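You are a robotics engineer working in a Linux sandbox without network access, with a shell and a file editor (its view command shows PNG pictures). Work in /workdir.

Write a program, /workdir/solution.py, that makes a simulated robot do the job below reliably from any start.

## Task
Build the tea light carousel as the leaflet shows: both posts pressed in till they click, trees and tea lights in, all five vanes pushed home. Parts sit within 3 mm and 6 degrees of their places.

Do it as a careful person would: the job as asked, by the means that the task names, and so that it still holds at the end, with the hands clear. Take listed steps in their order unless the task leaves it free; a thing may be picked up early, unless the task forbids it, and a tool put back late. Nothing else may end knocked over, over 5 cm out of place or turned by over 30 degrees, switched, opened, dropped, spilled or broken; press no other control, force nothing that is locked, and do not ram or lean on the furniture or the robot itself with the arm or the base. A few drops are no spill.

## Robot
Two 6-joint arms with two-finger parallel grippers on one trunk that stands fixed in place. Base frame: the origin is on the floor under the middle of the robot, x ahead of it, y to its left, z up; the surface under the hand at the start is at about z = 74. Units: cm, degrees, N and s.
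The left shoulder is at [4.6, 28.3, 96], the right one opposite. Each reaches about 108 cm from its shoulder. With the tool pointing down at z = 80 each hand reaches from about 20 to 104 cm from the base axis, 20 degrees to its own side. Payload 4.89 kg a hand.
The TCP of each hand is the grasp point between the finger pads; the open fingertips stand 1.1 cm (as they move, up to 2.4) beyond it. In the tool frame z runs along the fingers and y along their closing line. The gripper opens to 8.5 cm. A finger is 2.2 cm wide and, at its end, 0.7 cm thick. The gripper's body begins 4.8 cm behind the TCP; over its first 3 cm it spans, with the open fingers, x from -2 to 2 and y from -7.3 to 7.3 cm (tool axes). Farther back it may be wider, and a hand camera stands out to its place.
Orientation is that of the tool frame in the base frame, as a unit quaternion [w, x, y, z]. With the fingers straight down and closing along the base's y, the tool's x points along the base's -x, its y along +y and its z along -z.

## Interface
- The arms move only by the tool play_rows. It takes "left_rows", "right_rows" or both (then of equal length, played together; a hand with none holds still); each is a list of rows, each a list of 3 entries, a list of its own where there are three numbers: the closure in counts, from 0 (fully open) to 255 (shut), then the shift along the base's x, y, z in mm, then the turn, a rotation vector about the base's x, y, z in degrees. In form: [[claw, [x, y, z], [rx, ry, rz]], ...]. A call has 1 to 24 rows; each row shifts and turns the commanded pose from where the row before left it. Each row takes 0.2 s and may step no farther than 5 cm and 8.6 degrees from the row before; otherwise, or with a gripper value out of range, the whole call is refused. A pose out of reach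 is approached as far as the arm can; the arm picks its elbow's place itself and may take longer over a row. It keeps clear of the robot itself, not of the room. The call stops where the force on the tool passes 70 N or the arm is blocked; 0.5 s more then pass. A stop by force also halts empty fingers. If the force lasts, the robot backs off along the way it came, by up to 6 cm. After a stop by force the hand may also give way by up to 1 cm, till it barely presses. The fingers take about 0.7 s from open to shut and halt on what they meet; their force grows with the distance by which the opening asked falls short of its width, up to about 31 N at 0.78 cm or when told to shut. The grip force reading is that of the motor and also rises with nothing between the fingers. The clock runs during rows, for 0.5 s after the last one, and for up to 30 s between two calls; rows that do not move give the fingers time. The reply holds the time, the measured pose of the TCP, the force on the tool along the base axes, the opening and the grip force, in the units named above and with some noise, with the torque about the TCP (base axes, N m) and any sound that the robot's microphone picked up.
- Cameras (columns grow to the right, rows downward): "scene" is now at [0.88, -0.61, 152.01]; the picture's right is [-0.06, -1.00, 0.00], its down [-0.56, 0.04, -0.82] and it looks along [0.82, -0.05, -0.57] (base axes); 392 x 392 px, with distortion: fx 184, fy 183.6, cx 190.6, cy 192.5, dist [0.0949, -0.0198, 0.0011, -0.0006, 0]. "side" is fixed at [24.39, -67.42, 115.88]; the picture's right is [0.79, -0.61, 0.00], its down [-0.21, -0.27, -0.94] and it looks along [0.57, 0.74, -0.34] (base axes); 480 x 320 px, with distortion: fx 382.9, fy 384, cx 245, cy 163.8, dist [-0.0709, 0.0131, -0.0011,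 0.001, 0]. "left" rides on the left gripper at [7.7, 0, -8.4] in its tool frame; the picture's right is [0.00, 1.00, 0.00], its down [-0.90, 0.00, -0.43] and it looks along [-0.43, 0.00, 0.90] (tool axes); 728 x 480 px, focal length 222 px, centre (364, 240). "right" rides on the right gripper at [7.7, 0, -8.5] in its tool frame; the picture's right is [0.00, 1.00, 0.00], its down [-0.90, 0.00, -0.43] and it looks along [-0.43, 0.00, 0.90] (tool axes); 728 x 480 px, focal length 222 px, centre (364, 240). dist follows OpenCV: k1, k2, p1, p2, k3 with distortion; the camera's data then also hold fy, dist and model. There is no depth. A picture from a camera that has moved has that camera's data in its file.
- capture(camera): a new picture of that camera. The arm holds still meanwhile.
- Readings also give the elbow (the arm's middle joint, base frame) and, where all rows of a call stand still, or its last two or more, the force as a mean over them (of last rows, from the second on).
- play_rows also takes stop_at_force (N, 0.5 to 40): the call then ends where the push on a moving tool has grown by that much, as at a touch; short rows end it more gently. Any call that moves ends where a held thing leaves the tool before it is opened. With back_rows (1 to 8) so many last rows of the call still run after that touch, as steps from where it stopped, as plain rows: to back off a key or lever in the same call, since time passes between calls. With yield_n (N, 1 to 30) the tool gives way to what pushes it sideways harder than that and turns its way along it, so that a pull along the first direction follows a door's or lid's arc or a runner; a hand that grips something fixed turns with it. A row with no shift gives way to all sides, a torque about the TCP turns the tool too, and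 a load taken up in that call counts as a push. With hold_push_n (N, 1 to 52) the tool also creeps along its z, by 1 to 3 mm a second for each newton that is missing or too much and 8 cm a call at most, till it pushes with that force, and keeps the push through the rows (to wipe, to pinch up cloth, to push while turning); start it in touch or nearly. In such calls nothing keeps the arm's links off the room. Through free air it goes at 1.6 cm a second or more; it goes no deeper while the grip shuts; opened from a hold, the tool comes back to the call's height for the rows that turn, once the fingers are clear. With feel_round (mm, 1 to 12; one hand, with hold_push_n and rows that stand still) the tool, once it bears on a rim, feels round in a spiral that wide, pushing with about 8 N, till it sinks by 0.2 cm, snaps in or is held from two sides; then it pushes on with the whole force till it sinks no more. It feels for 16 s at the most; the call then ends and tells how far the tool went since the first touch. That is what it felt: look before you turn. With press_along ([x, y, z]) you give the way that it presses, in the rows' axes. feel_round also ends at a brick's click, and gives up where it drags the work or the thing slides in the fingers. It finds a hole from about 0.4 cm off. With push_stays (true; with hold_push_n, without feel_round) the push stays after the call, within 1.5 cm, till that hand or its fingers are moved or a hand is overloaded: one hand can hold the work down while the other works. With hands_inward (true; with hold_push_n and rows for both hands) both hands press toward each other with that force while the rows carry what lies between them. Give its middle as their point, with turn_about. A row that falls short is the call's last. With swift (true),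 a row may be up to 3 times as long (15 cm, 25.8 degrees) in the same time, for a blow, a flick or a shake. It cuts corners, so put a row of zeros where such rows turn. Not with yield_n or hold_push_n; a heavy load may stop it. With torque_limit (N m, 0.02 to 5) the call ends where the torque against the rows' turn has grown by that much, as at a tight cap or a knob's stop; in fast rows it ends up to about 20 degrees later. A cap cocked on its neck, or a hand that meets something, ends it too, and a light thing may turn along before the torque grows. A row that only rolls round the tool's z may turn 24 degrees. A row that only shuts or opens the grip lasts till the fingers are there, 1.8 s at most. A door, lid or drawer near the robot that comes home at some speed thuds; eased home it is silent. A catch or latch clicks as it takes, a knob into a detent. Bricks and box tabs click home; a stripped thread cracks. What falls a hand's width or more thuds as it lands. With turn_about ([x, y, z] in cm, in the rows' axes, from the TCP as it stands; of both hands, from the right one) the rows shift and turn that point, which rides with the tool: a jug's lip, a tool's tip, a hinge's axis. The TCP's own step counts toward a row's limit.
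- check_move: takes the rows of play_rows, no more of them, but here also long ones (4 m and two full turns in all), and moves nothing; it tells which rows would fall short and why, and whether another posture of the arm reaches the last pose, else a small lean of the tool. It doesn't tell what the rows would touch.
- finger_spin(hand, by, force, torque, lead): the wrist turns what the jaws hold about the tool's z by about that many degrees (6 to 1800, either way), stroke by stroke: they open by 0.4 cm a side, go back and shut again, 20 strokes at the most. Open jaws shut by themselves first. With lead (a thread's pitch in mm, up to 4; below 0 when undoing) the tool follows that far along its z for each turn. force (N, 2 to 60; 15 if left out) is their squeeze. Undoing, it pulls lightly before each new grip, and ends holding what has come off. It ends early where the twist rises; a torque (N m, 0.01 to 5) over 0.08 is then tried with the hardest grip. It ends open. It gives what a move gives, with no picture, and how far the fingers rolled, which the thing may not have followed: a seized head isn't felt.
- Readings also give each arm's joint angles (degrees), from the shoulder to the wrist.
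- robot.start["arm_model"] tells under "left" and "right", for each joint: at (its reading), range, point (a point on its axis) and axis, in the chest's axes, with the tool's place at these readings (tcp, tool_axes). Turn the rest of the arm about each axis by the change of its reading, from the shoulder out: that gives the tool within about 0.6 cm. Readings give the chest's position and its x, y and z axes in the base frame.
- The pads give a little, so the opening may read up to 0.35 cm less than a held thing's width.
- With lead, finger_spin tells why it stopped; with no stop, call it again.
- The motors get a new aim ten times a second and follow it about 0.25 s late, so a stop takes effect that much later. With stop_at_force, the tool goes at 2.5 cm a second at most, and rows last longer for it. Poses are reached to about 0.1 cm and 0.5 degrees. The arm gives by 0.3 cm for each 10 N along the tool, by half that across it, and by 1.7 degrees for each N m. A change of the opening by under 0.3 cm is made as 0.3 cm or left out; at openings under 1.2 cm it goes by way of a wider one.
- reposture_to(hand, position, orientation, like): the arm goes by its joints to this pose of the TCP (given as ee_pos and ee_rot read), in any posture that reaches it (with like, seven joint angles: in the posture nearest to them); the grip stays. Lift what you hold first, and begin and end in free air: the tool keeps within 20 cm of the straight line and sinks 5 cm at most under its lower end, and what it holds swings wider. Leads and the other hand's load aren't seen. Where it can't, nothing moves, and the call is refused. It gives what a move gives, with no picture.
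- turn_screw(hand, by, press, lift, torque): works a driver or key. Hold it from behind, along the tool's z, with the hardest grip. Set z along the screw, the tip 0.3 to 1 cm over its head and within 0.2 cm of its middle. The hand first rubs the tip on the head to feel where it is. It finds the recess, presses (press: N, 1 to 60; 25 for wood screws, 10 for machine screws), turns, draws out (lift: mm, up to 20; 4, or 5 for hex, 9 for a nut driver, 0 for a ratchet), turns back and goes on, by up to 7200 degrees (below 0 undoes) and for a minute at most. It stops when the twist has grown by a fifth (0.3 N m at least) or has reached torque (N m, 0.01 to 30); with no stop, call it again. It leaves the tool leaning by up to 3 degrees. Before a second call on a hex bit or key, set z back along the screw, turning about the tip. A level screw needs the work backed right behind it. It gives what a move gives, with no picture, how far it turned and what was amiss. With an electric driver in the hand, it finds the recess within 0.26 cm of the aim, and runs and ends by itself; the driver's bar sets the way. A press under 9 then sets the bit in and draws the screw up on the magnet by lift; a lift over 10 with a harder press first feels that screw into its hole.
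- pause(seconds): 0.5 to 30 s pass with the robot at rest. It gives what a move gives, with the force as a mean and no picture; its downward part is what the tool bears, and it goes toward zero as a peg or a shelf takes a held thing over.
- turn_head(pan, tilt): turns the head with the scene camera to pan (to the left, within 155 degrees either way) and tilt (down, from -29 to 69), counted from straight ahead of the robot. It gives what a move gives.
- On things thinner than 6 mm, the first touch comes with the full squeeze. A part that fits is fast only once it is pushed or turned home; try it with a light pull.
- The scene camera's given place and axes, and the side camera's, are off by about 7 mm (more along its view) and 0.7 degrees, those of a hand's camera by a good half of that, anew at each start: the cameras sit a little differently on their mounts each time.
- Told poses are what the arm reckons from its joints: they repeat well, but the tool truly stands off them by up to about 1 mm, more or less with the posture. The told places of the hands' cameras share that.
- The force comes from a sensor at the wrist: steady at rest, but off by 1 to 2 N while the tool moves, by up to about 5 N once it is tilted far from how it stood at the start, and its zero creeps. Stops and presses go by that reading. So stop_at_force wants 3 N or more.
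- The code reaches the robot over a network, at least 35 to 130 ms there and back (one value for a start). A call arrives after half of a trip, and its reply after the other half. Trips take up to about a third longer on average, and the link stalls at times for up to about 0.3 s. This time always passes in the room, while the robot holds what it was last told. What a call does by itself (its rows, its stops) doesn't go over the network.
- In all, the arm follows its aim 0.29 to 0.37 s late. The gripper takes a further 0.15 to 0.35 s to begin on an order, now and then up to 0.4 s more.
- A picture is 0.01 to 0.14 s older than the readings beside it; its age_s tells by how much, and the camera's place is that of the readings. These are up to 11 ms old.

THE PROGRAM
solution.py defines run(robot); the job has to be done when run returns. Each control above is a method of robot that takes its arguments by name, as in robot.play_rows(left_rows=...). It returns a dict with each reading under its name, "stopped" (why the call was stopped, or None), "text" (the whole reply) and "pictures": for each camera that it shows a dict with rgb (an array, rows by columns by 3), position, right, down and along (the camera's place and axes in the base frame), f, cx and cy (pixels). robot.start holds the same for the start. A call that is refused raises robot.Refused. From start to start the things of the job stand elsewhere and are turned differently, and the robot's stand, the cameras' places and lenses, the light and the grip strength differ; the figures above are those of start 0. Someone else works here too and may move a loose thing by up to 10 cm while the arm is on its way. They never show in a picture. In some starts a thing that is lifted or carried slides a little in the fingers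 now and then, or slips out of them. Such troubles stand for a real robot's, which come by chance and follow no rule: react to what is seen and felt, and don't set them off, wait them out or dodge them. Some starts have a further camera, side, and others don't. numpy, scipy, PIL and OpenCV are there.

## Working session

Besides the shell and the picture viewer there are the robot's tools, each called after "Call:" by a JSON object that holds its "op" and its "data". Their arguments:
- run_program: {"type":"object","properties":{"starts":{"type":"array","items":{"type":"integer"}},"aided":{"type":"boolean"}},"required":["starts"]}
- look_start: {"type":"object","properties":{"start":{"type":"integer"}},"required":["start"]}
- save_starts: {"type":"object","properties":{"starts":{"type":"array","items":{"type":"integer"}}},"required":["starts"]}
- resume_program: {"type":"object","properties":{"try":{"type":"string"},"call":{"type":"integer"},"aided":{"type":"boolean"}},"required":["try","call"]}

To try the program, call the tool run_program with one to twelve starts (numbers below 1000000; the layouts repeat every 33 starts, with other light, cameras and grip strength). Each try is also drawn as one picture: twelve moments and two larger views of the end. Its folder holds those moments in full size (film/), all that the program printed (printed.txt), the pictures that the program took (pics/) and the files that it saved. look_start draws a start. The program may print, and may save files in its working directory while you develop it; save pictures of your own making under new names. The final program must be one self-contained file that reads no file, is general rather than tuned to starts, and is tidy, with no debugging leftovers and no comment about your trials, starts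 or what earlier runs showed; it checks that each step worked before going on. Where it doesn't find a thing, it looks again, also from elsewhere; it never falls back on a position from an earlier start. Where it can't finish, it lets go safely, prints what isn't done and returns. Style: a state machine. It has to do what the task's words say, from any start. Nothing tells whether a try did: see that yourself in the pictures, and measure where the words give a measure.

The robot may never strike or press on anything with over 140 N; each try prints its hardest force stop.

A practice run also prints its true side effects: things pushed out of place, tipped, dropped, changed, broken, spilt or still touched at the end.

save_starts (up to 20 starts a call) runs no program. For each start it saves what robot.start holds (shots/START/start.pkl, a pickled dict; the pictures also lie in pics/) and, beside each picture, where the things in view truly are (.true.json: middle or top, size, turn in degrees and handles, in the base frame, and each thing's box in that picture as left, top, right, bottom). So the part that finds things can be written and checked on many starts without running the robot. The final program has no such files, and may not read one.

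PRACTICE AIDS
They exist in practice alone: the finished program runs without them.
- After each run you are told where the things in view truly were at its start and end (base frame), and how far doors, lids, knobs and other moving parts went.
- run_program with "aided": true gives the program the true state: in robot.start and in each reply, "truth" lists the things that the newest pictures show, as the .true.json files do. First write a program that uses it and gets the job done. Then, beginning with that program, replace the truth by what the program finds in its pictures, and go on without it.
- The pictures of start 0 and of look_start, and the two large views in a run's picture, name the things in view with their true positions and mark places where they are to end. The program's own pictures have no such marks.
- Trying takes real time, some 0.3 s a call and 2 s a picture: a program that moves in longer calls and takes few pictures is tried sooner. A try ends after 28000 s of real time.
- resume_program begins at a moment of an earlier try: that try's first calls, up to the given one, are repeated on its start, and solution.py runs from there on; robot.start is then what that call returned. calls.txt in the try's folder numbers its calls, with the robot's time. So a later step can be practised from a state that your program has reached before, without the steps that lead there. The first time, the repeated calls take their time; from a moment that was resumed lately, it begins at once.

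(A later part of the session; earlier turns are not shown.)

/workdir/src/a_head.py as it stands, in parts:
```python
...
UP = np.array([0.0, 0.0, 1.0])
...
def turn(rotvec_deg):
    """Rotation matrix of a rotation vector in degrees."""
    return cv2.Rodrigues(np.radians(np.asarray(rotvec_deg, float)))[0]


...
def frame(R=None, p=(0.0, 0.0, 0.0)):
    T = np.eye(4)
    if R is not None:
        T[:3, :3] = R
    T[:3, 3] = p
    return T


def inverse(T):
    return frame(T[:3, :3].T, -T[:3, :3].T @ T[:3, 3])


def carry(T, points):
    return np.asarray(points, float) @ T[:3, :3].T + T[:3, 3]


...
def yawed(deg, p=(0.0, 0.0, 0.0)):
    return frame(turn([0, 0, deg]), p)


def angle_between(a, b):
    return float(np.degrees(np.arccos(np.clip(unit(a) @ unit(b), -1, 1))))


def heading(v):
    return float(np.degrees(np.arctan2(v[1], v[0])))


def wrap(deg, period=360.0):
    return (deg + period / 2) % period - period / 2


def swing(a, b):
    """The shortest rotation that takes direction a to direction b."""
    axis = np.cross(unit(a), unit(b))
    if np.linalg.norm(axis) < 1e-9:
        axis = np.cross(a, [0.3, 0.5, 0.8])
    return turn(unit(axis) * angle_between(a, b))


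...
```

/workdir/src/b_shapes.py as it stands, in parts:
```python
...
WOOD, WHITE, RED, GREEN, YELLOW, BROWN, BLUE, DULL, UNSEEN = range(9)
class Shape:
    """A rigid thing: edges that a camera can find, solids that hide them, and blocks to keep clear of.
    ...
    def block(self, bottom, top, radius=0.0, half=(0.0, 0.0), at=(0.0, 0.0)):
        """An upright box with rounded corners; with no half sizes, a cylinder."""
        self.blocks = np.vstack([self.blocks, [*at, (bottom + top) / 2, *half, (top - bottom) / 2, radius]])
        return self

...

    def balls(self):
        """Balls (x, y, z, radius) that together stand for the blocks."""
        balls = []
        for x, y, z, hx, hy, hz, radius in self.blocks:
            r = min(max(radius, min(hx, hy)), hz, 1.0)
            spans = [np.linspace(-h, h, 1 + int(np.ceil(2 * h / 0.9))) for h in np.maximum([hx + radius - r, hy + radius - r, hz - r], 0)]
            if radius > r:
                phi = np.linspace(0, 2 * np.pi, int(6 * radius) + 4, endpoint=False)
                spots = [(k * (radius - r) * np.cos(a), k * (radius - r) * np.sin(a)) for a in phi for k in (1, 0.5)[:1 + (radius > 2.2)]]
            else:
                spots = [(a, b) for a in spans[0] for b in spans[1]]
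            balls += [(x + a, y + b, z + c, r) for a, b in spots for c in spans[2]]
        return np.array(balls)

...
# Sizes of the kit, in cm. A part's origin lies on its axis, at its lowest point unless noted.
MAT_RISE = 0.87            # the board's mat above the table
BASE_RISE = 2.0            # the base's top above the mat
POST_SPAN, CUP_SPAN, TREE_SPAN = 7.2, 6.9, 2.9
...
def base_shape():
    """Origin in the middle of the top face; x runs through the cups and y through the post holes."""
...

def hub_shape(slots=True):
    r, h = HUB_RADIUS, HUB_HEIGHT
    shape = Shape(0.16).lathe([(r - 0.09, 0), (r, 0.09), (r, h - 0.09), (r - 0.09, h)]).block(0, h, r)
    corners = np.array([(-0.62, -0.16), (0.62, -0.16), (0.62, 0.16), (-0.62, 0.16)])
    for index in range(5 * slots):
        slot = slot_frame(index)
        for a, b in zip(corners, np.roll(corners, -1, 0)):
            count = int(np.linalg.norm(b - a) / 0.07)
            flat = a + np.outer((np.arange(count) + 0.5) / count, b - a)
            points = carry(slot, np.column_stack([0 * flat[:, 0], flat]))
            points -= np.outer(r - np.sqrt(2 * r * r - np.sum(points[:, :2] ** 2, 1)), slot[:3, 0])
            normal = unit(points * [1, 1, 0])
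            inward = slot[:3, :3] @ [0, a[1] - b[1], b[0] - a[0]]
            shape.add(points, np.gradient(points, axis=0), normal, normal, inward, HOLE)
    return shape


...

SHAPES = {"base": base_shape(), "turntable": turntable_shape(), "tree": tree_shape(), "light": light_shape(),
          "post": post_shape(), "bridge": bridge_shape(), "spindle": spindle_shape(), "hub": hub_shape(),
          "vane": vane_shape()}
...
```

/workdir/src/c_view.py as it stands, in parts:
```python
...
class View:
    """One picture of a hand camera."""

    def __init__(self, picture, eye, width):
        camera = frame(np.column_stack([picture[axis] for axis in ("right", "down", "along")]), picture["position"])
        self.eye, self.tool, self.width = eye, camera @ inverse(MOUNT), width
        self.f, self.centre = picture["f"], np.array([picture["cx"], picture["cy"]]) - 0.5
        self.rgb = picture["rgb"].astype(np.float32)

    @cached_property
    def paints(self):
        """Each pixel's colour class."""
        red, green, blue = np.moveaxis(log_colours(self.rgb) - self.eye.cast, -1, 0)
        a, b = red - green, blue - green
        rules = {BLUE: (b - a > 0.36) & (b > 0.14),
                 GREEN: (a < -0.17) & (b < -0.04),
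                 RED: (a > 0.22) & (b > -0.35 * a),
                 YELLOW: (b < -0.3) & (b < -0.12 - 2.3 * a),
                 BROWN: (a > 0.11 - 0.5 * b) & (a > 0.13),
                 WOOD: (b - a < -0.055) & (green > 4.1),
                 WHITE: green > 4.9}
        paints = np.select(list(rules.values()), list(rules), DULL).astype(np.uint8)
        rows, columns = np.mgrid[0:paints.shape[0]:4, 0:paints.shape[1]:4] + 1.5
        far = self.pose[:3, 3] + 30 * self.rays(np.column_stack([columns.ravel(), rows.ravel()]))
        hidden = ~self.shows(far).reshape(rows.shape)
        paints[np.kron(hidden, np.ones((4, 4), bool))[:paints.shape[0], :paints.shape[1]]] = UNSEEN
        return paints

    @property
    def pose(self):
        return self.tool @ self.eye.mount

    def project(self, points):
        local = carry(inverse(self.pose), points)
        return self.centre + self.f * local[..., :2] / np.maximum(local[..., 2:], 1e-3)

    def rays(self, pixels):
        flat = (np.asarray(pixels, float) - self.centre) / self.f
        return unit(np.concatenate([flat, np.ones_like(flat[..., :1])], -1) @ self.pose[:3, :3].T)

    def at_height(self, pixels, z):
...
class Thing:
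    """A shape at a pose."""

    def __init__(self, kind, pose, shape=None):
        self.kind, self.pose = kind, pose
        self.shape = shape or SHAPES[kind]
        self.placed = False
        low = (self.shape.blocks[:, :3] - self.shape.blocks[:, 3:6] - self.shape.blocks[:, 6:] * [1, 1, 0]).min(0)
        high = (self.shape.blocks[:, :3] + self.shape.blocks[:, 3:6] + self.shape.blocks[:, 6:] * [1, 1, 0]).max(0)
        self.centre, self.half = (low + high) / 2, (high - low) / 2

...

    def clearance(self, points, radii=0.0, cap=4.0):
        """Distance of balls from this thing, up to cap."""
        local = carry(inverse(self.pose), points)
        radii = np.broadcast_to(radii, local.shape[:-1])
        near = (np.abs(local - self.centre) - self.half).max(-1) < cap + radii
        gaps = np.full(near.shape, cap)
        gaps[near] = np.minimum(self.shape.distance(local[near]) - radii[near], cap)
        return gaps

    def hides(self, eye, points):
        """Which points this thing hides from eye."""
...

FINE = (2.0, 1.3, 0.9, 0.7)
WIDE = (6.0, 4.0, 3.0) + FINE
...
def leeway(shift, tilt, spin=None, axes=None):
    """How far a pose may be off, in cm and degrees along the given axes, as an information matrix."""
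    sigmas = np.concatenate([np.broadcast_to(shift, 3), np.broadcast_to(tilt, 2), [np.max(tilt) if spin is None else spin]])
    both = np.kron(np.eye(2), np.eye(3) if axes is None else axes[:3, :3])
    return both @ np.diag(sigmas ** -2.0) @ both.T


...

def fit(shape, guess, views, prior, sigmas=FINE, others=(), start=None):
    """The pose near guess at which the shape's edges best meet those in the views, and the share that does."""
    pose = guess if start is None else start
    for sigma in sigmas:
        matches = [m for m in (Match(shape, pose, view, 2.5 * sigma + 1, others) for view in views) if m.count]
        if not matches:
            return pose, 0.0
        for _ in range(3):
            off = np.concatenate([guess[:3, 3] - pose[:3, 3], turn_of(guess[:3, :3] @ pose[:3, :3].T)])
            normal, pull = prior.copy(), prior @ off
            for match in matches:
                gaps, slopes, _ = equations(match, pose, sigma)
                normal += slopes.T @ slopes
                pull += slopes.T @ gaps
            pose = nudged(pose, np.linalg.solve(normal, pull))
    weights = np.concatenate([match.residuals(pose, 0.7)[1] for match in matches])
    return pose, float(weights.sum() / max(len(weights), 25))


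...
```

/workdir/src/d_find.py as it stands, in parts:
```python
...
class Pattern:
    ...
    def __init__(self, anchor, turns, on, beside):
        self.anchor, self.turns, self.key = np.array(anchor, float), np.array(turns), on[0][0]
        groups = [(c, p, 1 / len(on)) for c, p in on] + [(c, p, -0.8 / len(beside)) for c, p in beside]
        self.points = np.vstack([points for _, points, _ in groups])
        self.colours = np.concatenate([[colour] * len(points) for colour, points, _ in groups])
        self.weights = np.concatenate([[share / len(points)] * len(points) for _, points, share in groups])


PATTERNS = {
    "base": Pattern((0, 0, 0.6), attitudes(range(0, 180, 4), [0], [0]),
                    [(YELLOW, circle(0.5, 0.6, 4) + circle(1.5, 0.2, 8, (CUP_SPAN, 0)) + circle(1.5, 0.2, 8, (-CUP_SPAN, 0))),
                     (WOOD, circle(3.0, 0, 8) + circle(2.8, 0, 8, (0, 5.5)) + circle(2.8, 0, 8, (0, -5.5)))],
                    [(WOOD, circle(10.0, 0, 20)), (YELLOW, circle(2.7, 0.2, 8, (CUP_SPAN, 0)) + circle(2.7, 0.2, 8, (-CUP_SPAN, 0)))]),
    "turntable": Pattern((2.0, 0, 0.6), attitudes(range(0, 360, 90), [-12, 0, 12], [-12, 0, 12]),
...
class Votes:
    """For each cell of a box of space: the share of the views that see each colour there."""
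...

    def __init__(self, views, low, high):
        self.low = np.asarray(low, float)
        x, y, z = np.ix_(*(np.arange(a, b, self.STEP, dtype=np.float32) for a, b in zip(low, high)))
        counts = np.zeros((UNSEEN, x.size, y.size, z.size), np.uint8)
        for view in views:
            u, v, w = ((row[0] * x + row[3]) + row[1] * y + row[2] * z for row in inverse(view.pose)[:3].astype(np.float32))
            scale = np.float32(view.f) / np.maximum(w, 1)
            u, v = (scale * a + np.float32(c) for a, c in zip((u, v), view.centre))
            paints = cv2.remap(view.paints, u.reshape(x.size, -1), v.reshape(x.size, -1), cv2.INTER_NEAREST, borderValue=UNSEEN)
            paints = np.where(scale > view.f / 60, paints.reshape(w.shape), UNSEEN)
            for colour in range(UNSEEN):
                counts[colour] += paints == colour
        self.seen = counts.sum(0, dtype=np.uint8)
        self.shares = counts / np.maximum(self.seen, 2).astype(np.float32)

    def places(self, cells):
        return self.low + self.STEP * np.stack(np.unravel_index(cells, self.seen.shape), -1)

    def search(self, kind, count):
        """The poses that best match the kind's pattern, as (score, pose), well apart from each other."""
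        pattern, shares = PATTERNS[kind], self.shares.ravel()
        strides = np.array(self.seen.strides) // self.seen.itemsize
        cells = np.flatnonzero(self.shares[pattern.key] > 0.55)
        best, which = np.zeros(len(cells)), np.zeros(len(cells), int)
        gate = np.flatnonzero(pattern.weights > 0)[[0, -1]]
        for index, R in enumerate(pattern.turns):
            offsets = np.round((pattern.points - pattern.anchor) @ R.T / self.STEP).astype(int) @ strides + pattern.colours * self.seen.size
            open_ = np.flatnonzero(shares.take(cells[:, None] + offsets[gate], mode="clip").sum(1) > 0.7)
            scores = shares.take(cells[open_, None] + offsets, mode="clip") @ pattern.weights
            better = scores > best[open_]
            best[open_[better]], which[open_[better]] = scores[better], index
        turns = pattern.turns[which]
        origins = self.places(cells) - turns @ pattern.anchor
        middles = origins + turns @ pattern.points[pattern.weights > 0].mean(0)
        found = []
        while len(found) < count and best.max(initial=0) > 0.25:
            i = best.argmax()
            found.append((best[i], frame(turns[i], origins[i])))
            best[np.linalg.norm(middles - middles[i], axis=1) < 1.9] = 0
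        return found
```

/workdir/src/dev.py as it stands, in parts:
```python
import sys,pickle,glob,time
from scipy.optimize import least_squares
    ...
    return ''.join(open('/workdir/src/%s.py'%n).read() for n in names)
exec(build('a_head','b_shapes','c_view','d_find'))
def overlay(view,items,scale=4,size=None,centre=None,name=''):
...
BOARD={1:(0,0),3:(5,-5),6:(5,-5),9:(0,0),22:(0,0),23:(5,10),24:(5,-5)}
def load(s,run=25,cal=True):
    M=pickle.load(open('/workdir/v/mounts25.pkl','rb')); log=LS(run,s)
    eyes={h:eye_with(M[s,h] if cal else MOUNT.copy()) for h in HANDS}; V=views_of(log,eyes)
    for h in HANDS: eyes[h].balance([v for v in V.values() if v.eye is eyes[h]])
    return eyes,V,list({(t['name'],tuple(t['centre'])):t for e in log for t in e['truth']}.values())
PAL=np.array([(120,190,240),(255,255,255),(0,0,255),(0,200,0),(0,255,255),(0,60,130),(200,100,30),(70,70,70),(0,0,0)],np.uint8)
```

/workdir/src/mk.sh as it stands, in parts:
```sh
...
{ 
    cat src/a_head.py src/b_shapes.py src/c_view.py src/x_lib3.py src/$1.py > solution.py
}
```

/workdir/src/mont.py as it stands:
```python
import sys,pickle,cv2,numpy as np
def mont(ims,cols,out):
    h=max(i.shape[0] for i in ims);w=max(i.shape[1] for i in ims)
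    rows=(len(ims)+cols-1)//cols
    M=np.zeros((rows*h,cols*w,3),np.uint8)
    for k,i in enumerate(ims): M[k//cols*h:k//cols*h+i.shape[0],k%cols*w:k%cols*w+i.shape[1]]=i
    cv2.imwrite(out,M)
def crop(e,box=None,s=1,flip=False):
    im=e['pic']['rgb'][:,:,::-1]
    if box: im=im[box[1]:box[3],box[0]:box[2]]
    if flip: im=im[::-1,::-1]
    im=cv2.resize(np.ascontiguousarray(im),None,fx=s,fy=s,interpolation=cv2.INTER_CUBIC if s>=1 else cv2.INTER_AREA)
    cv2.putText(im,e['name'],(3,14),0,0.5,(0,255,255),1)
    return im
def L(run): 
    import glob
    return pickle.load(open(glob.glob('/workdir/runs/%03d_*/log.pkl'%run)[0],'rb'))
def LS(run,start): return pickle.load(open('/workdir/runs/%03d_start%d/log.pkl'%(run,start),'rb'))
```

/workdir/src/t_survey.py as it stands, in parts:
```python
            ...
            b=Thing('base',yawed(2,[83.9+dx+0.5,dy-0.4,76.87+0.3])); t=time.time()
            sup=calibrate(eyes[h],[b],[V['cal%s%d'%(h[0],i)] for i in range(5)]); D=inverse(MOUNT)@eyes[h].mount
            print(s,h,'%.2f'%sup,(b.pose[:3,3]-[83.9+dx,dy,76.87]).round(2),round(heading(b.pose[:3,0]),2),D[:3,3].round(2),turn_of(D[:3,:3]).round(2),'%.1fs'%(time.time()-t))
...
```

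```bash
cd /workdir; rm src/d2.py; python - <<'EOF'
s=open('src/d_find.py').read()
old=s[s.index('    def search(self, kind, count):'):]
new='''    def level(self, z):
        """The shares of the layer of cells at height z."""
        return self.shares[..., int(round((z - self.low[2]) / self.STEP))]

    def search(self, kind):
        """Yields (score, pose) for the places that match the kind's pattern, the best first."""
        pattern, shares = PATTERNS[kind], self.shares.ravel()
        strides = np.array(self.seen.strides) // self.seen.itemsize
        cells = np.flatnonzero(self.shares[pattern.key] > 0.55)
        best, which = np.zeros(len(cells)), np.zeros(len(cells), int)
        gate = np.flatnonzero(pattern.weights > 0)[[0, -1]]
        for index, R in enumerate(pattern.turns):
            offsets = np.round((pattern.points - pattern.anchor) @ R.T / self.STEP).astype(int) @ strides
            offsets += pattern.colours * self.seen.size
            hopeful = np.flatnonzero(shares.take(cells[:, None] + offsets[gate], mode="clip").sum(1) > 0.7)
            scores = shares.take(cells[hopeful, None] + offsets, mode="clip") @ pattern.weights
            better = scores > best[hopeful]
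            best[hopeful[better]], which[hopeful[better]] = scores[better], index
        turns = pattern.turns[which]
        origins = self.places(cells) - turns @ pattern.anchor
        middles = origins + turns @ pattern.coloured.mean(0)
        while best.max(initial=0) > 0.25:
            i = best.argmax()
            yield best[i], frame(turns[i], origins[i])
            best[np.linalg.norm(middles - middles[i], axis=1) < 1.9] = 0


LYING_TILT = {"tree": 99.0, "post": 90.0, "spindle": 90.0}
SPINS = {"turntable": range(0, 180, 20), "hub": range(0, 72, 12)}
RECOGNISED = 0.5


def likely_poses(kind, pose):
    """The pose itself, and those that the part's colours can be mistaken for."""
    middle, axis = PATTERNS[kind].coloured.mean(0), pose[:3, 2]
    tilt = angle_between(axis, UP)
    axes = [UP] if tilt > 4 else []
    if kind in LYING_TILT and tilt > 15:
        axes += [turn([0, 0, heading(axis) + side]) @ turn([0, LYING_TILT[kind], 0]) @ UP for side in (0, -25, 25, 180)]
    turns = [swing(axis, other) @ pose[:3, :3] for other in axes]
    return [pose] + [frame(R, carry(pose, middle) - R @ middle) for R in turns]


def best_fit(shape, guesses, views, prior, sigmas, others):
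    return max((fit(shape, guess, views, prior, sigmas, others) for guess in guesses), key=lambda result: result[1])


def settle(kind, rough, views, others):
    """Fits a roughly known part to the views; gives its pose and the share of its edges that are seen there."""
    pose, support = best_fit(SHAPES[kind], likely_poses(kind, rough), views, leeway(0.7, 12.0), WIDE, others)
    if kind in SPINS and support > 0.25:
        spun = [pose @ yawed(spin) for spin in SPINS[kind]]
        return best_fit(SHAPES[kind], spun, views, leeway(0.1, 2.0, 10.0, pose), WIDE[2:], others)
    return pose, support
'''
s=s.replace(old,new)
s=s.replace('''        self.weights = np.concatenate([[share / len(points)] * len(points) for _, points, share in groups])
''','''        self.weights = np.concatenate([[share / len(points)] * len(points) for _, points, share in groups])
        self.coloured = self.points[self.weights > 0]
''')
open('src/d_find.py','w').write(s)

s=open('src/c_view.py').read()
s=s.replace('''    def __init__(self, kind, pose, shape=None):
        self.kind, self.pose = kind, pose
        self.shape = shape or SHAPES[kind]
        self.placed = False
''','''    def __init__(self, kind, pose):
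        self.kind, self.pose, self.shape = kind, pose, SHAPES[kind]
''')
s=s.replace('''    def clearance(self, points, radii=0.0, cap=4.0):''','''    @property
    def tilt(self):
        return angle_between(self.pose[:3, 2], UP)

    def clearance(self, points, radii=0.0, cap=4.0):''')
s=s.replace('''FINE = (2.0''','''class Group:
    """Things that are fitted as one shape; their poses are given in the group's frame."""

    def __init__(self, members):
        self.members = members

    def seen_from(self, eye):
        found = []
        for thing in self.members:
            points, tangents, outward, kinds = thing.shape.seen_from(carry(inverse(thing.pose), eye))
            points, R = carry(thing.pose, points), thing.pose[:3, :3]
            keep = np.ones(len(points), bool)
            for other in self.members:
                if other is not thing:
                    keep[keep] = ~other.hides(eye, points[keep])
            found.append((points[keep], tangents[keep] @ R.T, outward[keep] @ R.T, kinds[keep]))
        return [np.concatenate(column) for column in zip(*found)]


FINE = (2.0''')
s=s.replace("def fit(shape, guess, views, prior, sigmas=FINE, others=(), start=None):","def fit(shape, guess, views, prior, sigmas=FINE, others=()):").replace("    pose = guess if start is None else start\n","    pose = guess\n")
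open('src/c_view.py','w').write(s)

s=open('src/b_shapes.py').read()
s=s.replace('''    def balls(self):
        """Balls (x''','''    @cached_property
    def balls(self):
        """Balls (x''')
s=s.replace('''SHAPES = {"base": base_shape(),''','''SHAPES = {"board": Shape().block(-MAT_RISE, 0, half=MAT_HALF + BOARD_RIM),
          "base": base_shape(),''')
s=s.replace('''MAT_RISE = 0.87            # the board's mat above the table
''','''MAT_HALF = np.array([16.0, 36.0])
BOARD_RIM = 1.0            # bare wood round the mat
MAT_RISE = 0.87            # the board's mat above the table
RACK_RISE = 1.35           # the brown racks above the mat
''')
s=s.replace("def hub_shape(slots=True):","def hub_shape():").replace("range(5 * slots)","range(5)")
open('src/b_shapes.py','w').write(s)
EOF
cat > src/e_room.py <<'EOF'


# --------------------------------------------------------------------------- the room

TABLE_HEIGHT = 74.0
SIDE_ROOM = 68.0           # the arms stay within this distance of the board's middle, sideways
FAR = 4.0                  # gaps wider than this are all alike


def disc(radius):
    size = 2 * round(radius / Votes.STEP) + 1
    return cv2.getStructuringElement(cv2.MORPH_ELLIPSE, (size, size))


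def tidied(mask, close, clear):
    """The mask with its gaps filled and its specks removed, up to the given radii."""
    mask = cv2.morphologyEx(mask.astype(np.uint8), cv2.MORPH_CLOSE, disc(close))
    return cv2.morphologyEx(mask, cv2.MORPH_OPEN, disc(clear)) > 0


class Room:
    """Where the table, the board, the kit's parts and the clutter round them are."""

    def __init__(self):
        self.table, self.table_edge = TABLE_HEIGHT, 0.0
        self.board = None
        self.parts = []
        self.clutter, self.clutter_corner = np.full((1, 1, 1), np.inf), np.zeros(3)

    @property
    def mat(self):
        return self.table + MAT_RISE

    def others(self, *parts):
        return [part for part in self.parts if part not in parts]

    def find_board(self, views):
        """Looks for a blue rectangle of the mat's size; tells whether there is one."""
        votes = Votes(views, (35, -90, self.mat), (125, 90, self.mat + 0.1))
        labels, count = ndimage.label(tidied(votes.level(self.mat)[BLUE] > 0.45, 1.2, 0.8))
        for label in range(1, count + 1):
            corners = cv2.boxPoints(cv2.minAreaRect(np.argwhere(labels == label).astype(np.float32))) * Votes.STEP
            short, long = sorted((corners[1] - corners[0], corners[2] - corners[1]), key=np.linalg.norm)
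            if np.all(np.abs(np.linalg.norm([short, long], axis=1) - 2 * MAT_HALF) < 4.0):
                self.board = Thing("board", yawed(wrap(heading(long) - 90, 180), votes.low + [*corners.mean(0), 0]))
                return True
        return False

    def votes_round_board(self, views):
        middle = self.board.pose[:3, 3]
        return Votes(views, middle - [28, 58, MAT_RISE], middle + [32, 58, 19])

    def map_clutter(self, votes):
        """Notes the table's near edge, the racks on the board and the bulky things beside it."""
        shape = votes.seen.shape
        ground = votes.places(np.arange(votes.seen.size).reshape(shape)[..., 0])
        local = carry(inverse(self.board.pose), ground)[..., :2]
        on_board = np.all(np.abs(local) < MAT_HALF + BOARD_RIM, -1)
        before = (np.abs(local[..., 1]) < MAT_HALF[1]) & (local[..., 0] < 0) & ~on_board
        bare = votes.level(self.table)[DULL] > 0.6
        rows = np.flatnonzero(before.sum(1) > 50)
        rows = rows[(bare & before).sum(1)[rows] > 0.45 * before.sum(1)[rows]]
        self.table_edge = min(ground[rows, 0, 0].min(initial=np.inf), ground[on_board, 0].min()) - 0.5
        racks = tidied(votes.level(self.mat + RACK_RISE - 0.3)[BROWN] > 0.6, 0.8, 0.8) & on_board
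        plain = np.maximum(*(votes.level(z)[[BLUE, DULL]].sum(0) for z in (self.table + 0.4, self.table + 2.4)))
        beside = ~on_board & (ground[..., 0] > self.table_edge + 8) & (votes.seen[..., 2] >= 3)
        heaps = tidied((plain < 0.25) & beside, 1.2, 2.8)
        heaps = ndimage.distance_transform_edt(ndimage.binary_fill_holes(heaps)) * Votes.STEP
        tops = np.where(heaps > 0, self.table + 2 + 2.5 * heaps, np.where(racks, self.mat + RACK_RISE, 0))
        solid = votes.low[2] + Votes.STEP * np.arange(shape[2] + 30) < tops[..., None]
        self.clutter = ndimage.distance_transform_edt(~solid, Votes.STEP).astype(np.float32) - Votes.STEP / 2
        self.clutter_corner = votes.low

    def clutter_distance(self, points):
        cells = np.moveaxis((points - self.clutter_corner) / Votes.STEP, -1, 0)
        return ndimage.map_coordinates(self.clutter, cells, order=1, mode="constant", cval=99.0)

    def gaps(self, balls, skip=()):
        """How far sets of balls (..., n, 4) stay from each obstacle, as an array (obstacle, ...)."""
        points, radii = balls[..., :3], balls[..., 3]
        ahead, above = self.table_edge - points[..., 0], points[..., 2] - self.table
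        table = np.hypot(np.maximum(ahead, 0), np.maximum(above, 0)) + np.minimum(np.maximum(ahead, above), 0)
        gaps = [table - radii, self.clutter_distance(points) - radii]
        if self.board:
            gaps.append(SIDE_ROOM - np.abs(points[..., 1] - self.board.pose[1, 3]) - radii)
            gaps += [thing.clearance(points, radii, FAR) for thing in [self.board] + self.others(*skip)]
        return np.minimum([gap.min(-1) for gap in gaps], FAR)

    def could_hold(self, part):
        """Whether a part can really be where it seems to be: at rest, and not in the place of something else."""
        balls = part.shape.balls
        centres = carry(part.pose, balls[:, :3])
        bottom = np.min(centres[:, 2] - balls[:, 3]) - self.table
        local = carry(inverse(self.board.pose), centres)
        on_rim = (np.abs(np.max(np.abs(local[:, :2]) - MAT_HALF, 1) - BOARD_RIM / 2) < 1.0) & (local[:, 2] < 0.9)
        if not -1.0 < bottom < 5.5 or part.middle[0] < self.table_edge - 1 or on_rim.mean() > 0.8:
            return False
        return not any(np.mean(other.clearance(centres) < -0.3) > 0.2 or np.linalg.norm(other.middle - part.middle) < 1.2
                       for other in self.parts if other.kind == part.kind or part.kind != "turntable")

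    def identify(self, kind, count, votes, views):
        """Adds up to count parts of a kind, those that both colours and edges speak for the most, and gives them."""
        candidates = []
        for score, pose in votes.search(kind):
            if self.could_hold(Thing(kind, pose)):
                near = sorted(views, key=lambda view: np.linalg.norm(view.pose[:3, 3] - pose[:3, 3]))[:5]
                pose, support = settle(kind, pose, near, self.parts)
                candidates.append((score + support, support, Thing(kind, pose)))
                if len(candidates) == count + 3:
                    break
        found = []
        for _, support, part in sorted(candidates, key=lambda candidate: -candidate[0]):
            if len(found) < count and support > RECOGNISED - 0.1 and self.could_hold(part):
                found.append(part)
                self.parts.append(part)
        return found
EOF
sed -i "s/exec(build('a_head','b_shapes','c_view','d_find'))/exec(build(*[n for n in ('a_head','b_shapes','c_view','d_find','e_room','f_arm','g_plan','h_job') if os.path.exists('\/workdir\/src\/%s.py'%n)]))/; s/^import sys,pickle,glob,time/import sys,pickle,glob,time,os/" src/dev.py
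cat > src/t_find.py <<'EOF'
exec(open('/workdir/src/dev.py').read())
N=dict(base=1,turntable=1,bridge=1,hub=1,vane=5,tree=2,light=2,post=2,spindle=1)
for s in map(int,sys.argv[2:]):
    eyes,V,tr=load(s,cal=int(sys.argv[1])); vs=[v for n,v in V.items() if n[0]=='s']
    t=time.time(); room=Room(); ok=room.find_board(vs); votes=room.votes_round_board(vs); room.map_clutter(votes)
    out='%d board %s yaw %.1f edge %.1f %.1fs:'%(s,(room.board.pose[:2,3]-[80.4,0]-BOARD[s]).round(2),heading(room.board.pose[:3,0]),room.table_edge-room.board.pose[0,3],time.time()-t)
    for k in N:
        f=room.identify(k,N[k],votes,vs); out+=' '+k[:3]
        for p in f:
            m=p.middle; c=[x for x in tr if k in x['name'] and np.linalg.norm(m-x['centre'])<2.5]
            out+=' %.1f'%np.linalg.norm(m-c[0]['centre'])+(' t%.0f/%d'%(p.tilt,c[0]['tilt']) if abs(p.tilt-c[0]['tilt'])>5 else '') if c else ' GHOST'+str(m.round().astype(int))
        if len(f)<N[k]: out+=' MISSING'
    print(out,'%.0fs'%(time.time()-t))
    h=(room.clutter<0).sum(2)*0.4; cv2.imwrite('/workdir/v/clut%d.png'%s,cv2.resize(cv2.applyColorMap(np.clip(h*20,0,255).astype(np.uint8),cv2.COLORMAP_TURBO)[::-1,::-1],None,fx=1.2,fy=1.2,interpolation=0))
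    if int(sys.argv[1]): pickle.dump((room.table_edge,room.board.pose,room.clutter,room.clutter_corner,[(p.kind,p.pose) for p in room.parts]),open('/workdir/v/room%d.pkl'%s,'wb'))
EOF
export OMP_NUM_THREADS=1; (python src/t_find.py 1 1 3 6 9 > /tmp/o1 2>&1 &  python src/t_find.py 1 22 23 24 > /tmp/o2 2>&1; wait); cat /tmp/o1 /tmp/o2; python -c "
import sys; sys.path.insert(0,'src')
from mont import *
mont([cv2.imread('v/clut%d.png'%s) for s in (1,3,6,9,22,23,24)],4,'v/a.png')"
```

```text
1 board [-0.2 -0.6] yaw 0.0 edge -20.1 2.4s: bas 0.1 tur 0.1 bri 0.1 hub 0.1 van 0.1 0.1 0.1 0.1 0.1 tre 0.1 0.8 t117/99 lig 0.2 0.2 pos 0.1 0.1 spi MISSING 62s
3 board [ 0.  -0.2] yaw 0.0 edge -20.1 2.1s: bas 0.2 tur 0.1 bri 0.1 hub 0.1 van 0.1 0.1 0.1 0.1 0.1 tre 0.2 0.3 lig 0.1 GHOST[109 -58  76] pos 2.0 GHOST[94 20 75] spi 0.2 50s
6 board [-0.2  0. ] yaw 0.0 edge -20.1 2.1s: bas 0.1 tur 0.0 bri 0.1 hub 0.1 van 0.1 0.1 0.1 0.1 0.1 tre 0.1 0.1 lig 0.2 0.1 t21/16 pos 0.1 0.0 spi 0.1 56s
9 board [-0.  -0.4] yaw 0.0 edge -20.1 2.3s: bas 0.2 tur 0.1 bri 0.2 t6/0 hub 0.2 van 0.1 0.2 0.1 0.1 0.2 tre 0.1 0.5 lig 0.2 GHOST[91  0 77] pos 0.1 0.1 spi 0.1 56s
22 board [0. 0.] yaw 0.0 edge -20.1 2.3s: bas 0.2 tur 0.1 bri 0.2 hub 0.1 van 0.2 0.1 0.2 0.1 0.2 tre 0.2 0.0 lig 0.1 0.2 pos 0.1 0.1 spi 0.2 52s
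23 board [-0.2 -0.2] yaw 0.0 edge -19.7 2.0s: bas 0.1 tur 0.1 bri 0.2 hub 0.1 van 0.2 0.3 0.2 0.2 0.2 tre 0.1 0.1 lig 0.4 MISSING pos 0.1 0.1 spi 0.1 60s
24 board [-0.  -0.2] yaw 0.0 edge -20.1 2.2s: bas 0.2 tur 0.2 bri 0.1 hub 0.1 van 0.2 0.2 0.2 0.2 0.2 tre 0.2 0.2 lig 0.2 t5/0 GHOST[96 -5 77] pos 0.2 0.2 spi 0.3 55s
```

View /workdir/v/a.png

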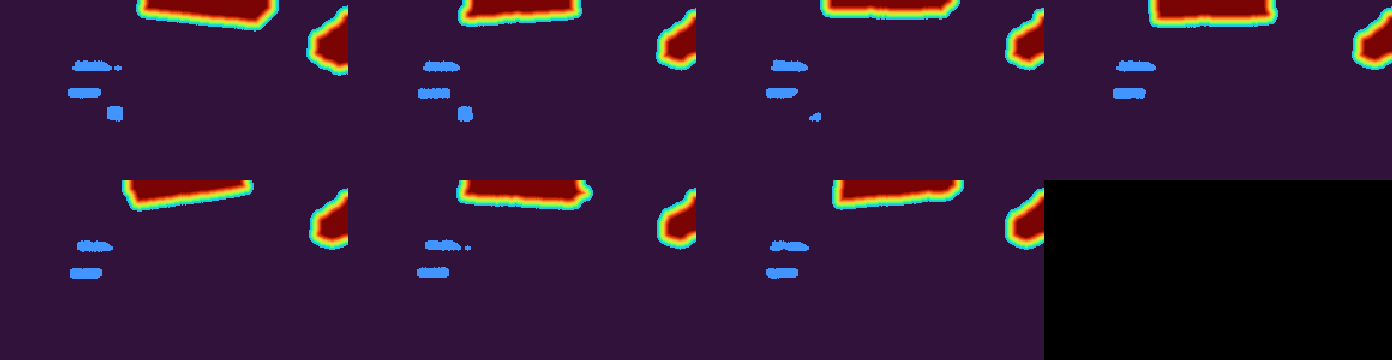

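```bash
cd /workdir; python - <<'EOF'
s=open('src/e_room.py').read()
a=s.index("        if not -1.0 < bottom"); b=s.index("    def identify")
s=s[:a]+'''        if not -1.0 < bottom < 5.5 or part.middle[0] < self.table_edge - 1 or on_rim.mean() > 0.8:
            return False
        if self.clutter_distance(part.middle[None])[0] < -0.15:
            return False
        return not any(np.mean(other.clearance(centres, balls[:, 3]) < -0.55) > 0.25
                       or np.linalg.norm(other.middle - part.middle) < 1.2 for other in self.parts)

'''+s[b:]
s=s.replace("[BROWN] > 0.6, 0.8, 0.8)","[BROWN] > 0.45, 1.2, 0.8)")
open('src/e_room.py','w').write(s)
EOF
cat > /tmp/a.py <<'EOF'
exec(open('/workdir/src/dev.py').read())
ims=[]
for s,k in ((1,'spindle'),(3,'post'),(3,'light'),(9,'light'),(23,'light'),(24,'light')):
    eyes,V,tr=load(s); vs=[v for n,v in V.items() if n[0]=='s']
    room=Room(); room.table_edge,bp,room.clutter,room.clutter_corner,parts=pickle.load(open('/workdir/v/room%d.pkl'%s,'rb')); room.board=Thing('board',bp)
    room.parts=[Thing(a,b) for a,b in parts if a not in (k,'spindle','post')]
    votes=room.votes_round_board(vs); n=0; out=''
    true=[x for x in tr if k in x['name']]
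    for i,(sc,T) in enumerate(votes.search(k)):
        p=Thing(k,T); d=min(np.linalg.norm(p.middle-x['centre']) for x in true); ok=room.could_hold(p); n+=ok
        if d<2.5:
            near=sorted(vs,key=lambda v:np.linalg.norm(v.pose[:3,3]-T[:3,3]))[:5]
            T2,sup=settle(k,T,near,room.parts); q=Thing(k,T2)
            out+=' [#%d/%d %.2f d%.1f t%.0f ok%d -> %.2f d%.1f t%.0f ok%d]'%(i,n,sc,d,p.tilt,ok,sup,min(np.linalg.norm(q.middle-x['centre']) for x in true),q.tilt,room.could_hold(q))
    print(s,k,out)
    c=np.array(min(true,key=lambda x:x['centre'][1])['centre'])
    for v in sorted(vs,key=lambda v:np.linalg.norm(v.pose[:3,3]-c))[:5]:
        p=v.project(c); r=50 if k!='light' else 28
        M=np.array([[1,0,r-p[0]],[0,1,r-p[1]]])*(64/r)
        ims+=[cv2.warpAffine(v.rgb[:,:,::-1].astype(np.uint8),M,(128,128)),cv2.warpAffine(PAL[v.paints],M,(128,128),flags=0)]
mont(ims,10,'/workdir/v/a.png')
EOF
python /tmp/a.py
```

```text
1 spindle  [#33/12 0.71 d0.8 t0 ok1 -> 0.66 d0.1 t0 ok1] [#101/54 0.59 d1.2 t5 ok1 -> 0.67 d0.1 t0 ok1] [#502/201 0.42 d1.6 t70 ok1 -> 0.58 d1.7 t0 ok1] [#839/344 0.36 d2.1 t11 ok1 -> 0.66 d0.1 t0 ok1]
3 post  [#0/1 0.72 d0.6 t6 ok1 -> 0.62 d2.0 t1 ok1] [#1/2 0.70 d0.6 t6 ok1 -> 0.63 d2.0 t1 ok0] [#10/3 0.60 d1.6 t6 ok1 -> 0.78 d0.1 t0 ok1] [#11/4 0.60 d1.5 t14 ok1 -> 0.81 d0.2 t0 ok1] [#27/8 0.47 d2.0 t40 ok1 -> 0.57 d0.3 t4 ok1] [#29/10 0.47 d1.9 t6 ok1 -> 0.81 d0.2 t0 ok1] [#32/11 0.45 d2.5 t25 ok1 -> 0.61 d2.3 t1 ok0] [#58/30 0.35 d1.4 t25 ok1 -> 0.77 d0.1 t0 ok1] [#66/36 0.33 d2.2 t25 ok1 -> 0.52 d1.4 t10 ok1]
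3 light  [#0/1 1.00 d0.4 t0 ok1 -> 0.85 d0.1 t5 ok1] [#14/2 0.59 d1.9 t28 ok0 -> 0.85 d0.1 t6 ok1] [#29/5 0.52 d2.2 t14 ok1 -> 0.85 d0.1 t5 ok1] [#50/8 0.48 d0.3 t28 ok1 -> 0.85 d0.2 t33 ok1] [#69/10 0.43 d1.9 t28 ok0 -> 0.85 d0.1 t7 ok1] [#206/29 0.30 d2.3 t28 ok1 -> 0.85 d0.1 t5 ok1]
9 light  [#0/1 0.98 d0.3 t14 ok1 -> 0.84 d0.2 t24 ok1] [#3/2 0.68 d0.3 t14 ok1 -> 0.86 d0.3 t21 ok1] [#23/3 0.55 d2.1 t14 ok1 -> 0.84 d0.2 t24 ok1] [#27/5 0.52 d2.1 t28 ok0 -> 0.84 d0.2 t23 ok1] [#45/7 0.48 d2.0 t0 ok0 -> 0.83 d0.2 t23 ok1] [#48/8 0.46 d2.1 t14 ok1 -> 0.86 d0.3 t21 ok1] [#65/11 0.43 d2.1 t14 ok1 -> 0.86 d0.3 t21 ok1] [#85/15 0.40 d2.5 t14 ok1 -> 0.83 d0.3 t24 ok1]
23 light  [#0/1 0.97 d0.7 t0 ok1 -> 0.73 d0.4 t5 ok1] [#16/3 0.55 d1.3 t14 ok1 -> 0.74 d0.4 t5 ok1] [#50/9 0.45 d0.4 t28 ok1 -> 0.84 d0.4 t30 ok1] [#66/12 0.43 d2.0 t28 ok0 -> 0.73 d0.3 t4 ok1] [#169/27 0.32 d2.0 t14 ok1 -> 0.84 d0.4 t30 ok1]
24 light  [#0/1 0.98 d0.5 t14 ok1 -> 0.81 d0.2 t5 ok1] [#6/2 0.65 d0.2 t14 ok1 -> 0.79 d0.2 t19 ok1] [#14/2 0.59 d1.7 t28 ok0 -> 0.80 d0.2 t8 ok1] [#52/7 0.47 d2.3 t0 ok1 -> 0.80 d0.2 t8 ok1] [#56/8 0.46 d1.8 t28 ok0 -> 0.78 d0.2 t19 ok1] [#93/14 0.40 d2.5 t14 ok1 -> 0.81 d0.3 t7 ok1] [#185/31 0.31 d2.0 t28 ok0 -> 0.80 d0.2 t12 ok1] [#220/38 0.28 d2.4 t28 ok1 -> 0.73 d0.3 t22 ok1]
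```

View /workdir/v/a.png

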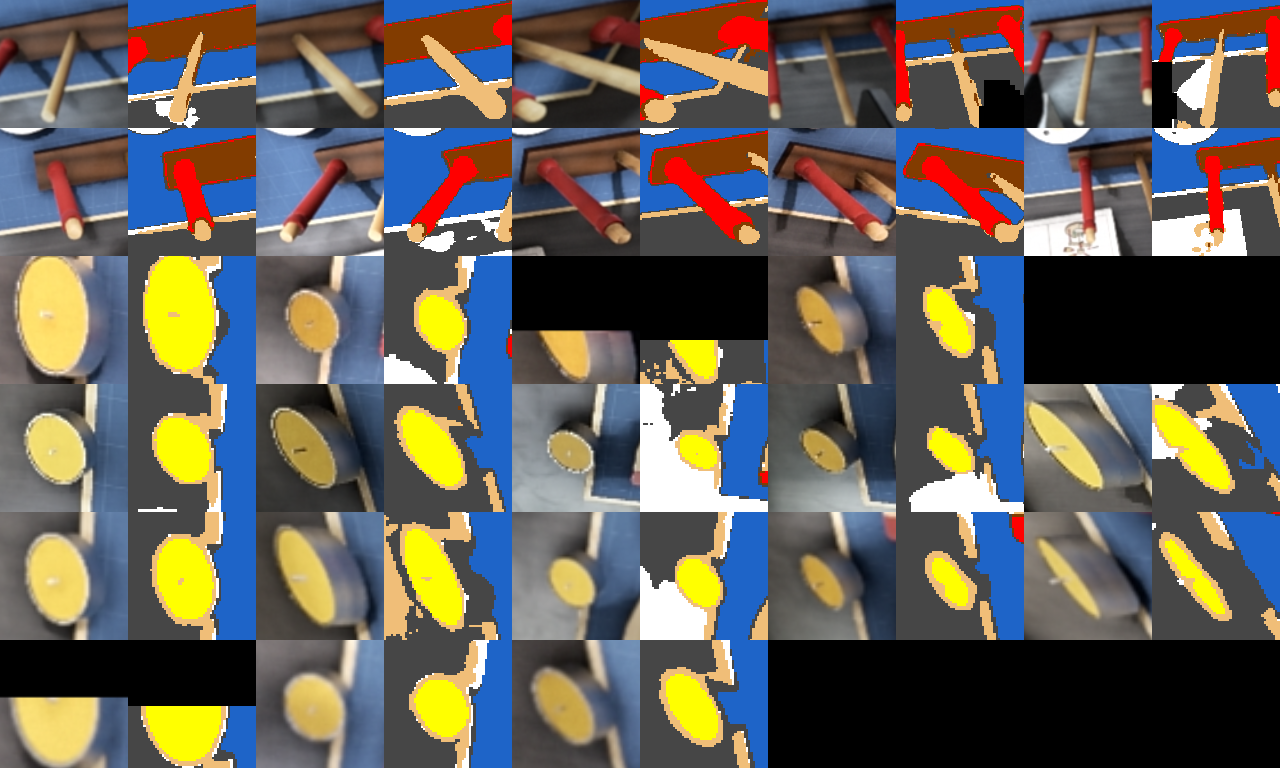

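```bash
cd /workdir; python - <<'EOF'
s=open('src/d_find.py').read()
s=s.replace("def __init__(self, views, low, high):","def __init__(self, views, low, high, within=46.0):")
s=s.replace('''            scale = np.float32(view.f) / np.maximum(w, 1)
''','''            near = (u * u + v * v + w * w < within ** 2) & (w > 1)
            scale = np.float32(view.f) / np.maximum(w, 1)
''')
s=s.replace("np.where(scale > view.f / 60, paints","np.where(near, paints")
s=s.replace('''    return [pose] + [frame(R, carry(pose, middle) - R @ middle) for R in turns]
''','''    return [pose] + [frame(R, carry(pose, middle) - R @ middle) for R in turns]
''')
s=s.replace('''    if kind in SPINS and support > 0.25:
        spun = [pose @ yawed(spin) for spin in SPINS[kind]]
        return best_fit(SHAPES[kind], spun, views, leeway(0.1, 2.0, 10.0, pose), WIDE[2:], others)
    return pose, support
''','''    if kind in LOOKALIKES and support > 0.3:
        guesses = [pose @ change for change in LOOKALIKES[kind]]
        return best_fit(SHAPES[kind], guesses, views, leeway((0.1, 0.1, 0.5), 2.0, 10.0, pose), WIDE[2:], others)
    return pose, support
''')
s=s.replace('''SPINS = {"turntable": range(0, 180, 20), "hub": range(0, 72, 12)}
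''','''SLID = [frame(None, z * UP) for z in (0, -1, 1, -2, 2)]
LOOKALIKES = {"turntable": [yawed(spin) for spin in range(0, 180, 20)], "hub": [yawed(spin) for spin in range(0, 72, 12)],
              "post": SLID + [frame(turn([180, 0, 0]), 13.4 * UP)], "spindle": SLID}
''')
s=s.replace("RECOGNISED = 0.5\n","RECOGNISED, CERTAIN = 0.45, 0.62\n")
open('src/d_find.py','w').write(s)
s=open('src/e_room.py').read()
a=s.index("    def identify")
s=s[:a]+'''    def identify(self, kind, count, votes, views):
        """Adds up to count parts of a kind, those that both colours and edges speak for, and gives them."""
        found, doubtful = [], []

        def accept(part):
            if len(found) < count and self.could_hold(part):
                found.append(part)
                self.parts.append(part)

        for _, pose in votes.search(kind):
            if len(found) == count or len(doubtful) > 14:
                break
            if self.could_hold(Thing(kind, pose)):
                near = sorted(views, key=lambda view: np.linalg.norm(view.pose[:3, 3] - pose[:3, 3]))[:4]
                pose, support = settle(kind, pose, near, self.parts)
                if support > CERTAIN:
                    accept(Thing(kind, pose))
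                else:
                    doubtful.append((support, Thing(kind, pose)))
        for support, part in sorted(doubtful, key=lambda candidate: -candidate[0]):
            if support > RECOGNISED:
                accept(part)
        return found
'''
s=s.replace("(125, 90, self.mat + 0.1))","(125, 90, self.mat + 0.1), within=80.0)")
open('src/e_room.py','w').write(s)
s=open('src/d_find.py').read()
s=s.replace('"""Yields (score, pose) for the places','"""Yields poses for the places').replace("yield best[i], frame(","yield frame(")
open('src/d_find.py','w').write(s)
s=open('src/e_room.py').read().replace("for _, pose in votes.search","for pose in votes.search")
open('src/e_room.py','w').write(s)
EOF
export OMP_NUM_THREADS=1; (python src/t_find.py 1 1 3 6 9 22 23 24 > /tmp/o1 2>&1 &  python src/t_find.py 0 1 3 6 9 22 23 24 > /tmp/o2 2>&1; wait); cat /tmp/o1; echo; cat /tmp/o2; python -c "
import sys; sys.path.insert(0,'src')
from mont import *
mont([cv2.imread('v/clut%d.png'%s) for s in (1,3,6,9,22,23,24)],4,'v/a.png')"
```

```text
1 board [ 0.  -0.6] yaw 0.0 edge -18.5 2.5s: bas 0.1 tur 0.1 bri 0.1 hub 0.1 van 0.1 0.1 0.1 0.1 0.1 tre 0.2 0.2 lig 0.2 0.2 pos 0.1 0.1 spi 1.1 75s
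3 board [ 0.  -0.2] yaw 0.0 edge -20.1 2.4s: bas 0.1 tur 0.1 bri 0.1 hub 0.1 van 0.1 0.1 0.1 0.1 0.1 tre 0.3 0.2 lig 0.2 0.1 t5/0 pos 0.2 0.2 spi 0.2 32s
6 board [-0.2  0. ] yaw 0.0 edge -20.1 2.7s: bas 0.1 tur 0.0 bri 0.1 hub 0.1 van 0.1 0.1 0.1 0.1 0.1 tre 0.1 0.1 lig 0.2 0.1 t21/16 pos 0.1 0.0 spi 0.1 37s
9 board [-0.  -0.4] yaw 0.0 edge -20.1 2.6s: bas 0.2 tur 0.1 bri 0.2 t6/0 hub 0.1 van 0.2 0.2 0.2 0.1 0.2 tre 0.1 0.5 lig 0.2 0.2 pos 0.1 0.1 spi 0.1 40s
22 board [0. 0.] yaw 0.0 edge -20.1 2.5s: bas 0.2 tur 0.1 bri 0.2 hub 0.1 van 0.1 0.1 0.2 0.2 0.2 tre 0.0 0.4 lig 0.2 t6/0 0.2 t6/0 pos 0.1 0.1 spi 0.2 33s
23 board [-0.2  0. ] yaw 0.0 edge -19.7 2.6s: bas 0.1 tur 0.1 bri 0.1 hub 0.2 t6/0 van 0.2 0.3 0.3 0.3 0.2 tre 0.1 0.1 lig 0.3 t8/0 0.4 pos 0.1 0.1 spi 0.1 34s
24 board [ 0.  -0.2] yaw 0.0 edge -20.1 2.6s: bas 0.2 tur 0.3 bri 0.2 hub 0.2 van 0.1 0.2 0.2 0.2 0.2 tre 0.2 0.1 lig 0.2 0.3 t5/0 pos 0.1 0.2 spi 0.9 34s

1 board [ 0.6 -0.6] yaw 0.0 edge -18.9 2.6s: bas 1.2 tur 0.6 bri 1.0 hub 1.2 t6/0 van 1.1 1.1 1.1 1.1 1.1 tre 0.6 0.5 lig 1.1 1.2 pos 0.7 0.6 spi GHOST[88 37 75] 52s
3 board [-0.2 -0.4] yaw 0.0 edge -20.1 2.4s: bas 0.3 tur 0.3 bri 0.3 t7/0 hub 1.0 van 1.0 0.9 0.9 1.0 1.0 tre 0.3 0.2 lig 1.1 0.9 pos 0.3 0.3 spi 0.3 55s
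6 board [-0.   0.4] yaw 0.0 edge -19.7 2.3s: bas 0.3 tur 0.1 bri 0.4 hub 0.3 van 0.3 0.3 0.3 0.3 0.3 tre 0.3 0.8 t10/0 lig 0.5 0.2 pos 0.3 0.3 spi 0.3 48s
9 board [ 0.4 -0.4] yaw 0.0 edge -19.7 2.6s: bas 1.2 tur 0.5 bri 0.6 t6/0 hub 1.0 van 0.9 0.8 0.8 0.9 0.8 tre 0.9 1.0 lig 0.8 0.9 pos 0.7 0.7 spi 0.6 101s
22 board [0.2 0. ] yaw 0.0 edge -19.7 2.3s: bas 0.8 tur 0.7 bri 0.8 hub 0.4 van 0.4 0.5 0.5 0.4 0.4 tre 0.6 0.9 lig 0.4 0.4 pos 0.6 0.6 spi 0.6 31s
23 board [-0.2 -0.2] yaw 0.0 edge -20.1 2.4s: bas 0.6 tur 0.6 bri 0.7 hub 0.3 t7/0 van 0.2 0.2 0.2 0.3 0.3 tre 0.6 0.6 lig 0.2 0.3 pos 0.6 0.6 spi 1.6 49s
24 board [ 0.  -0.6] yaw 0.0 edge -20.1 3.3s: bas 0.5 tur 0.5 bri 0.6 hub 0.5 van 0.4 0.5 0.5 0.5 0.6 tre 0.5 0.4 lig 0.5 0.3 t9/0 pos 0.4 0.4 spi 0.4 41s
```

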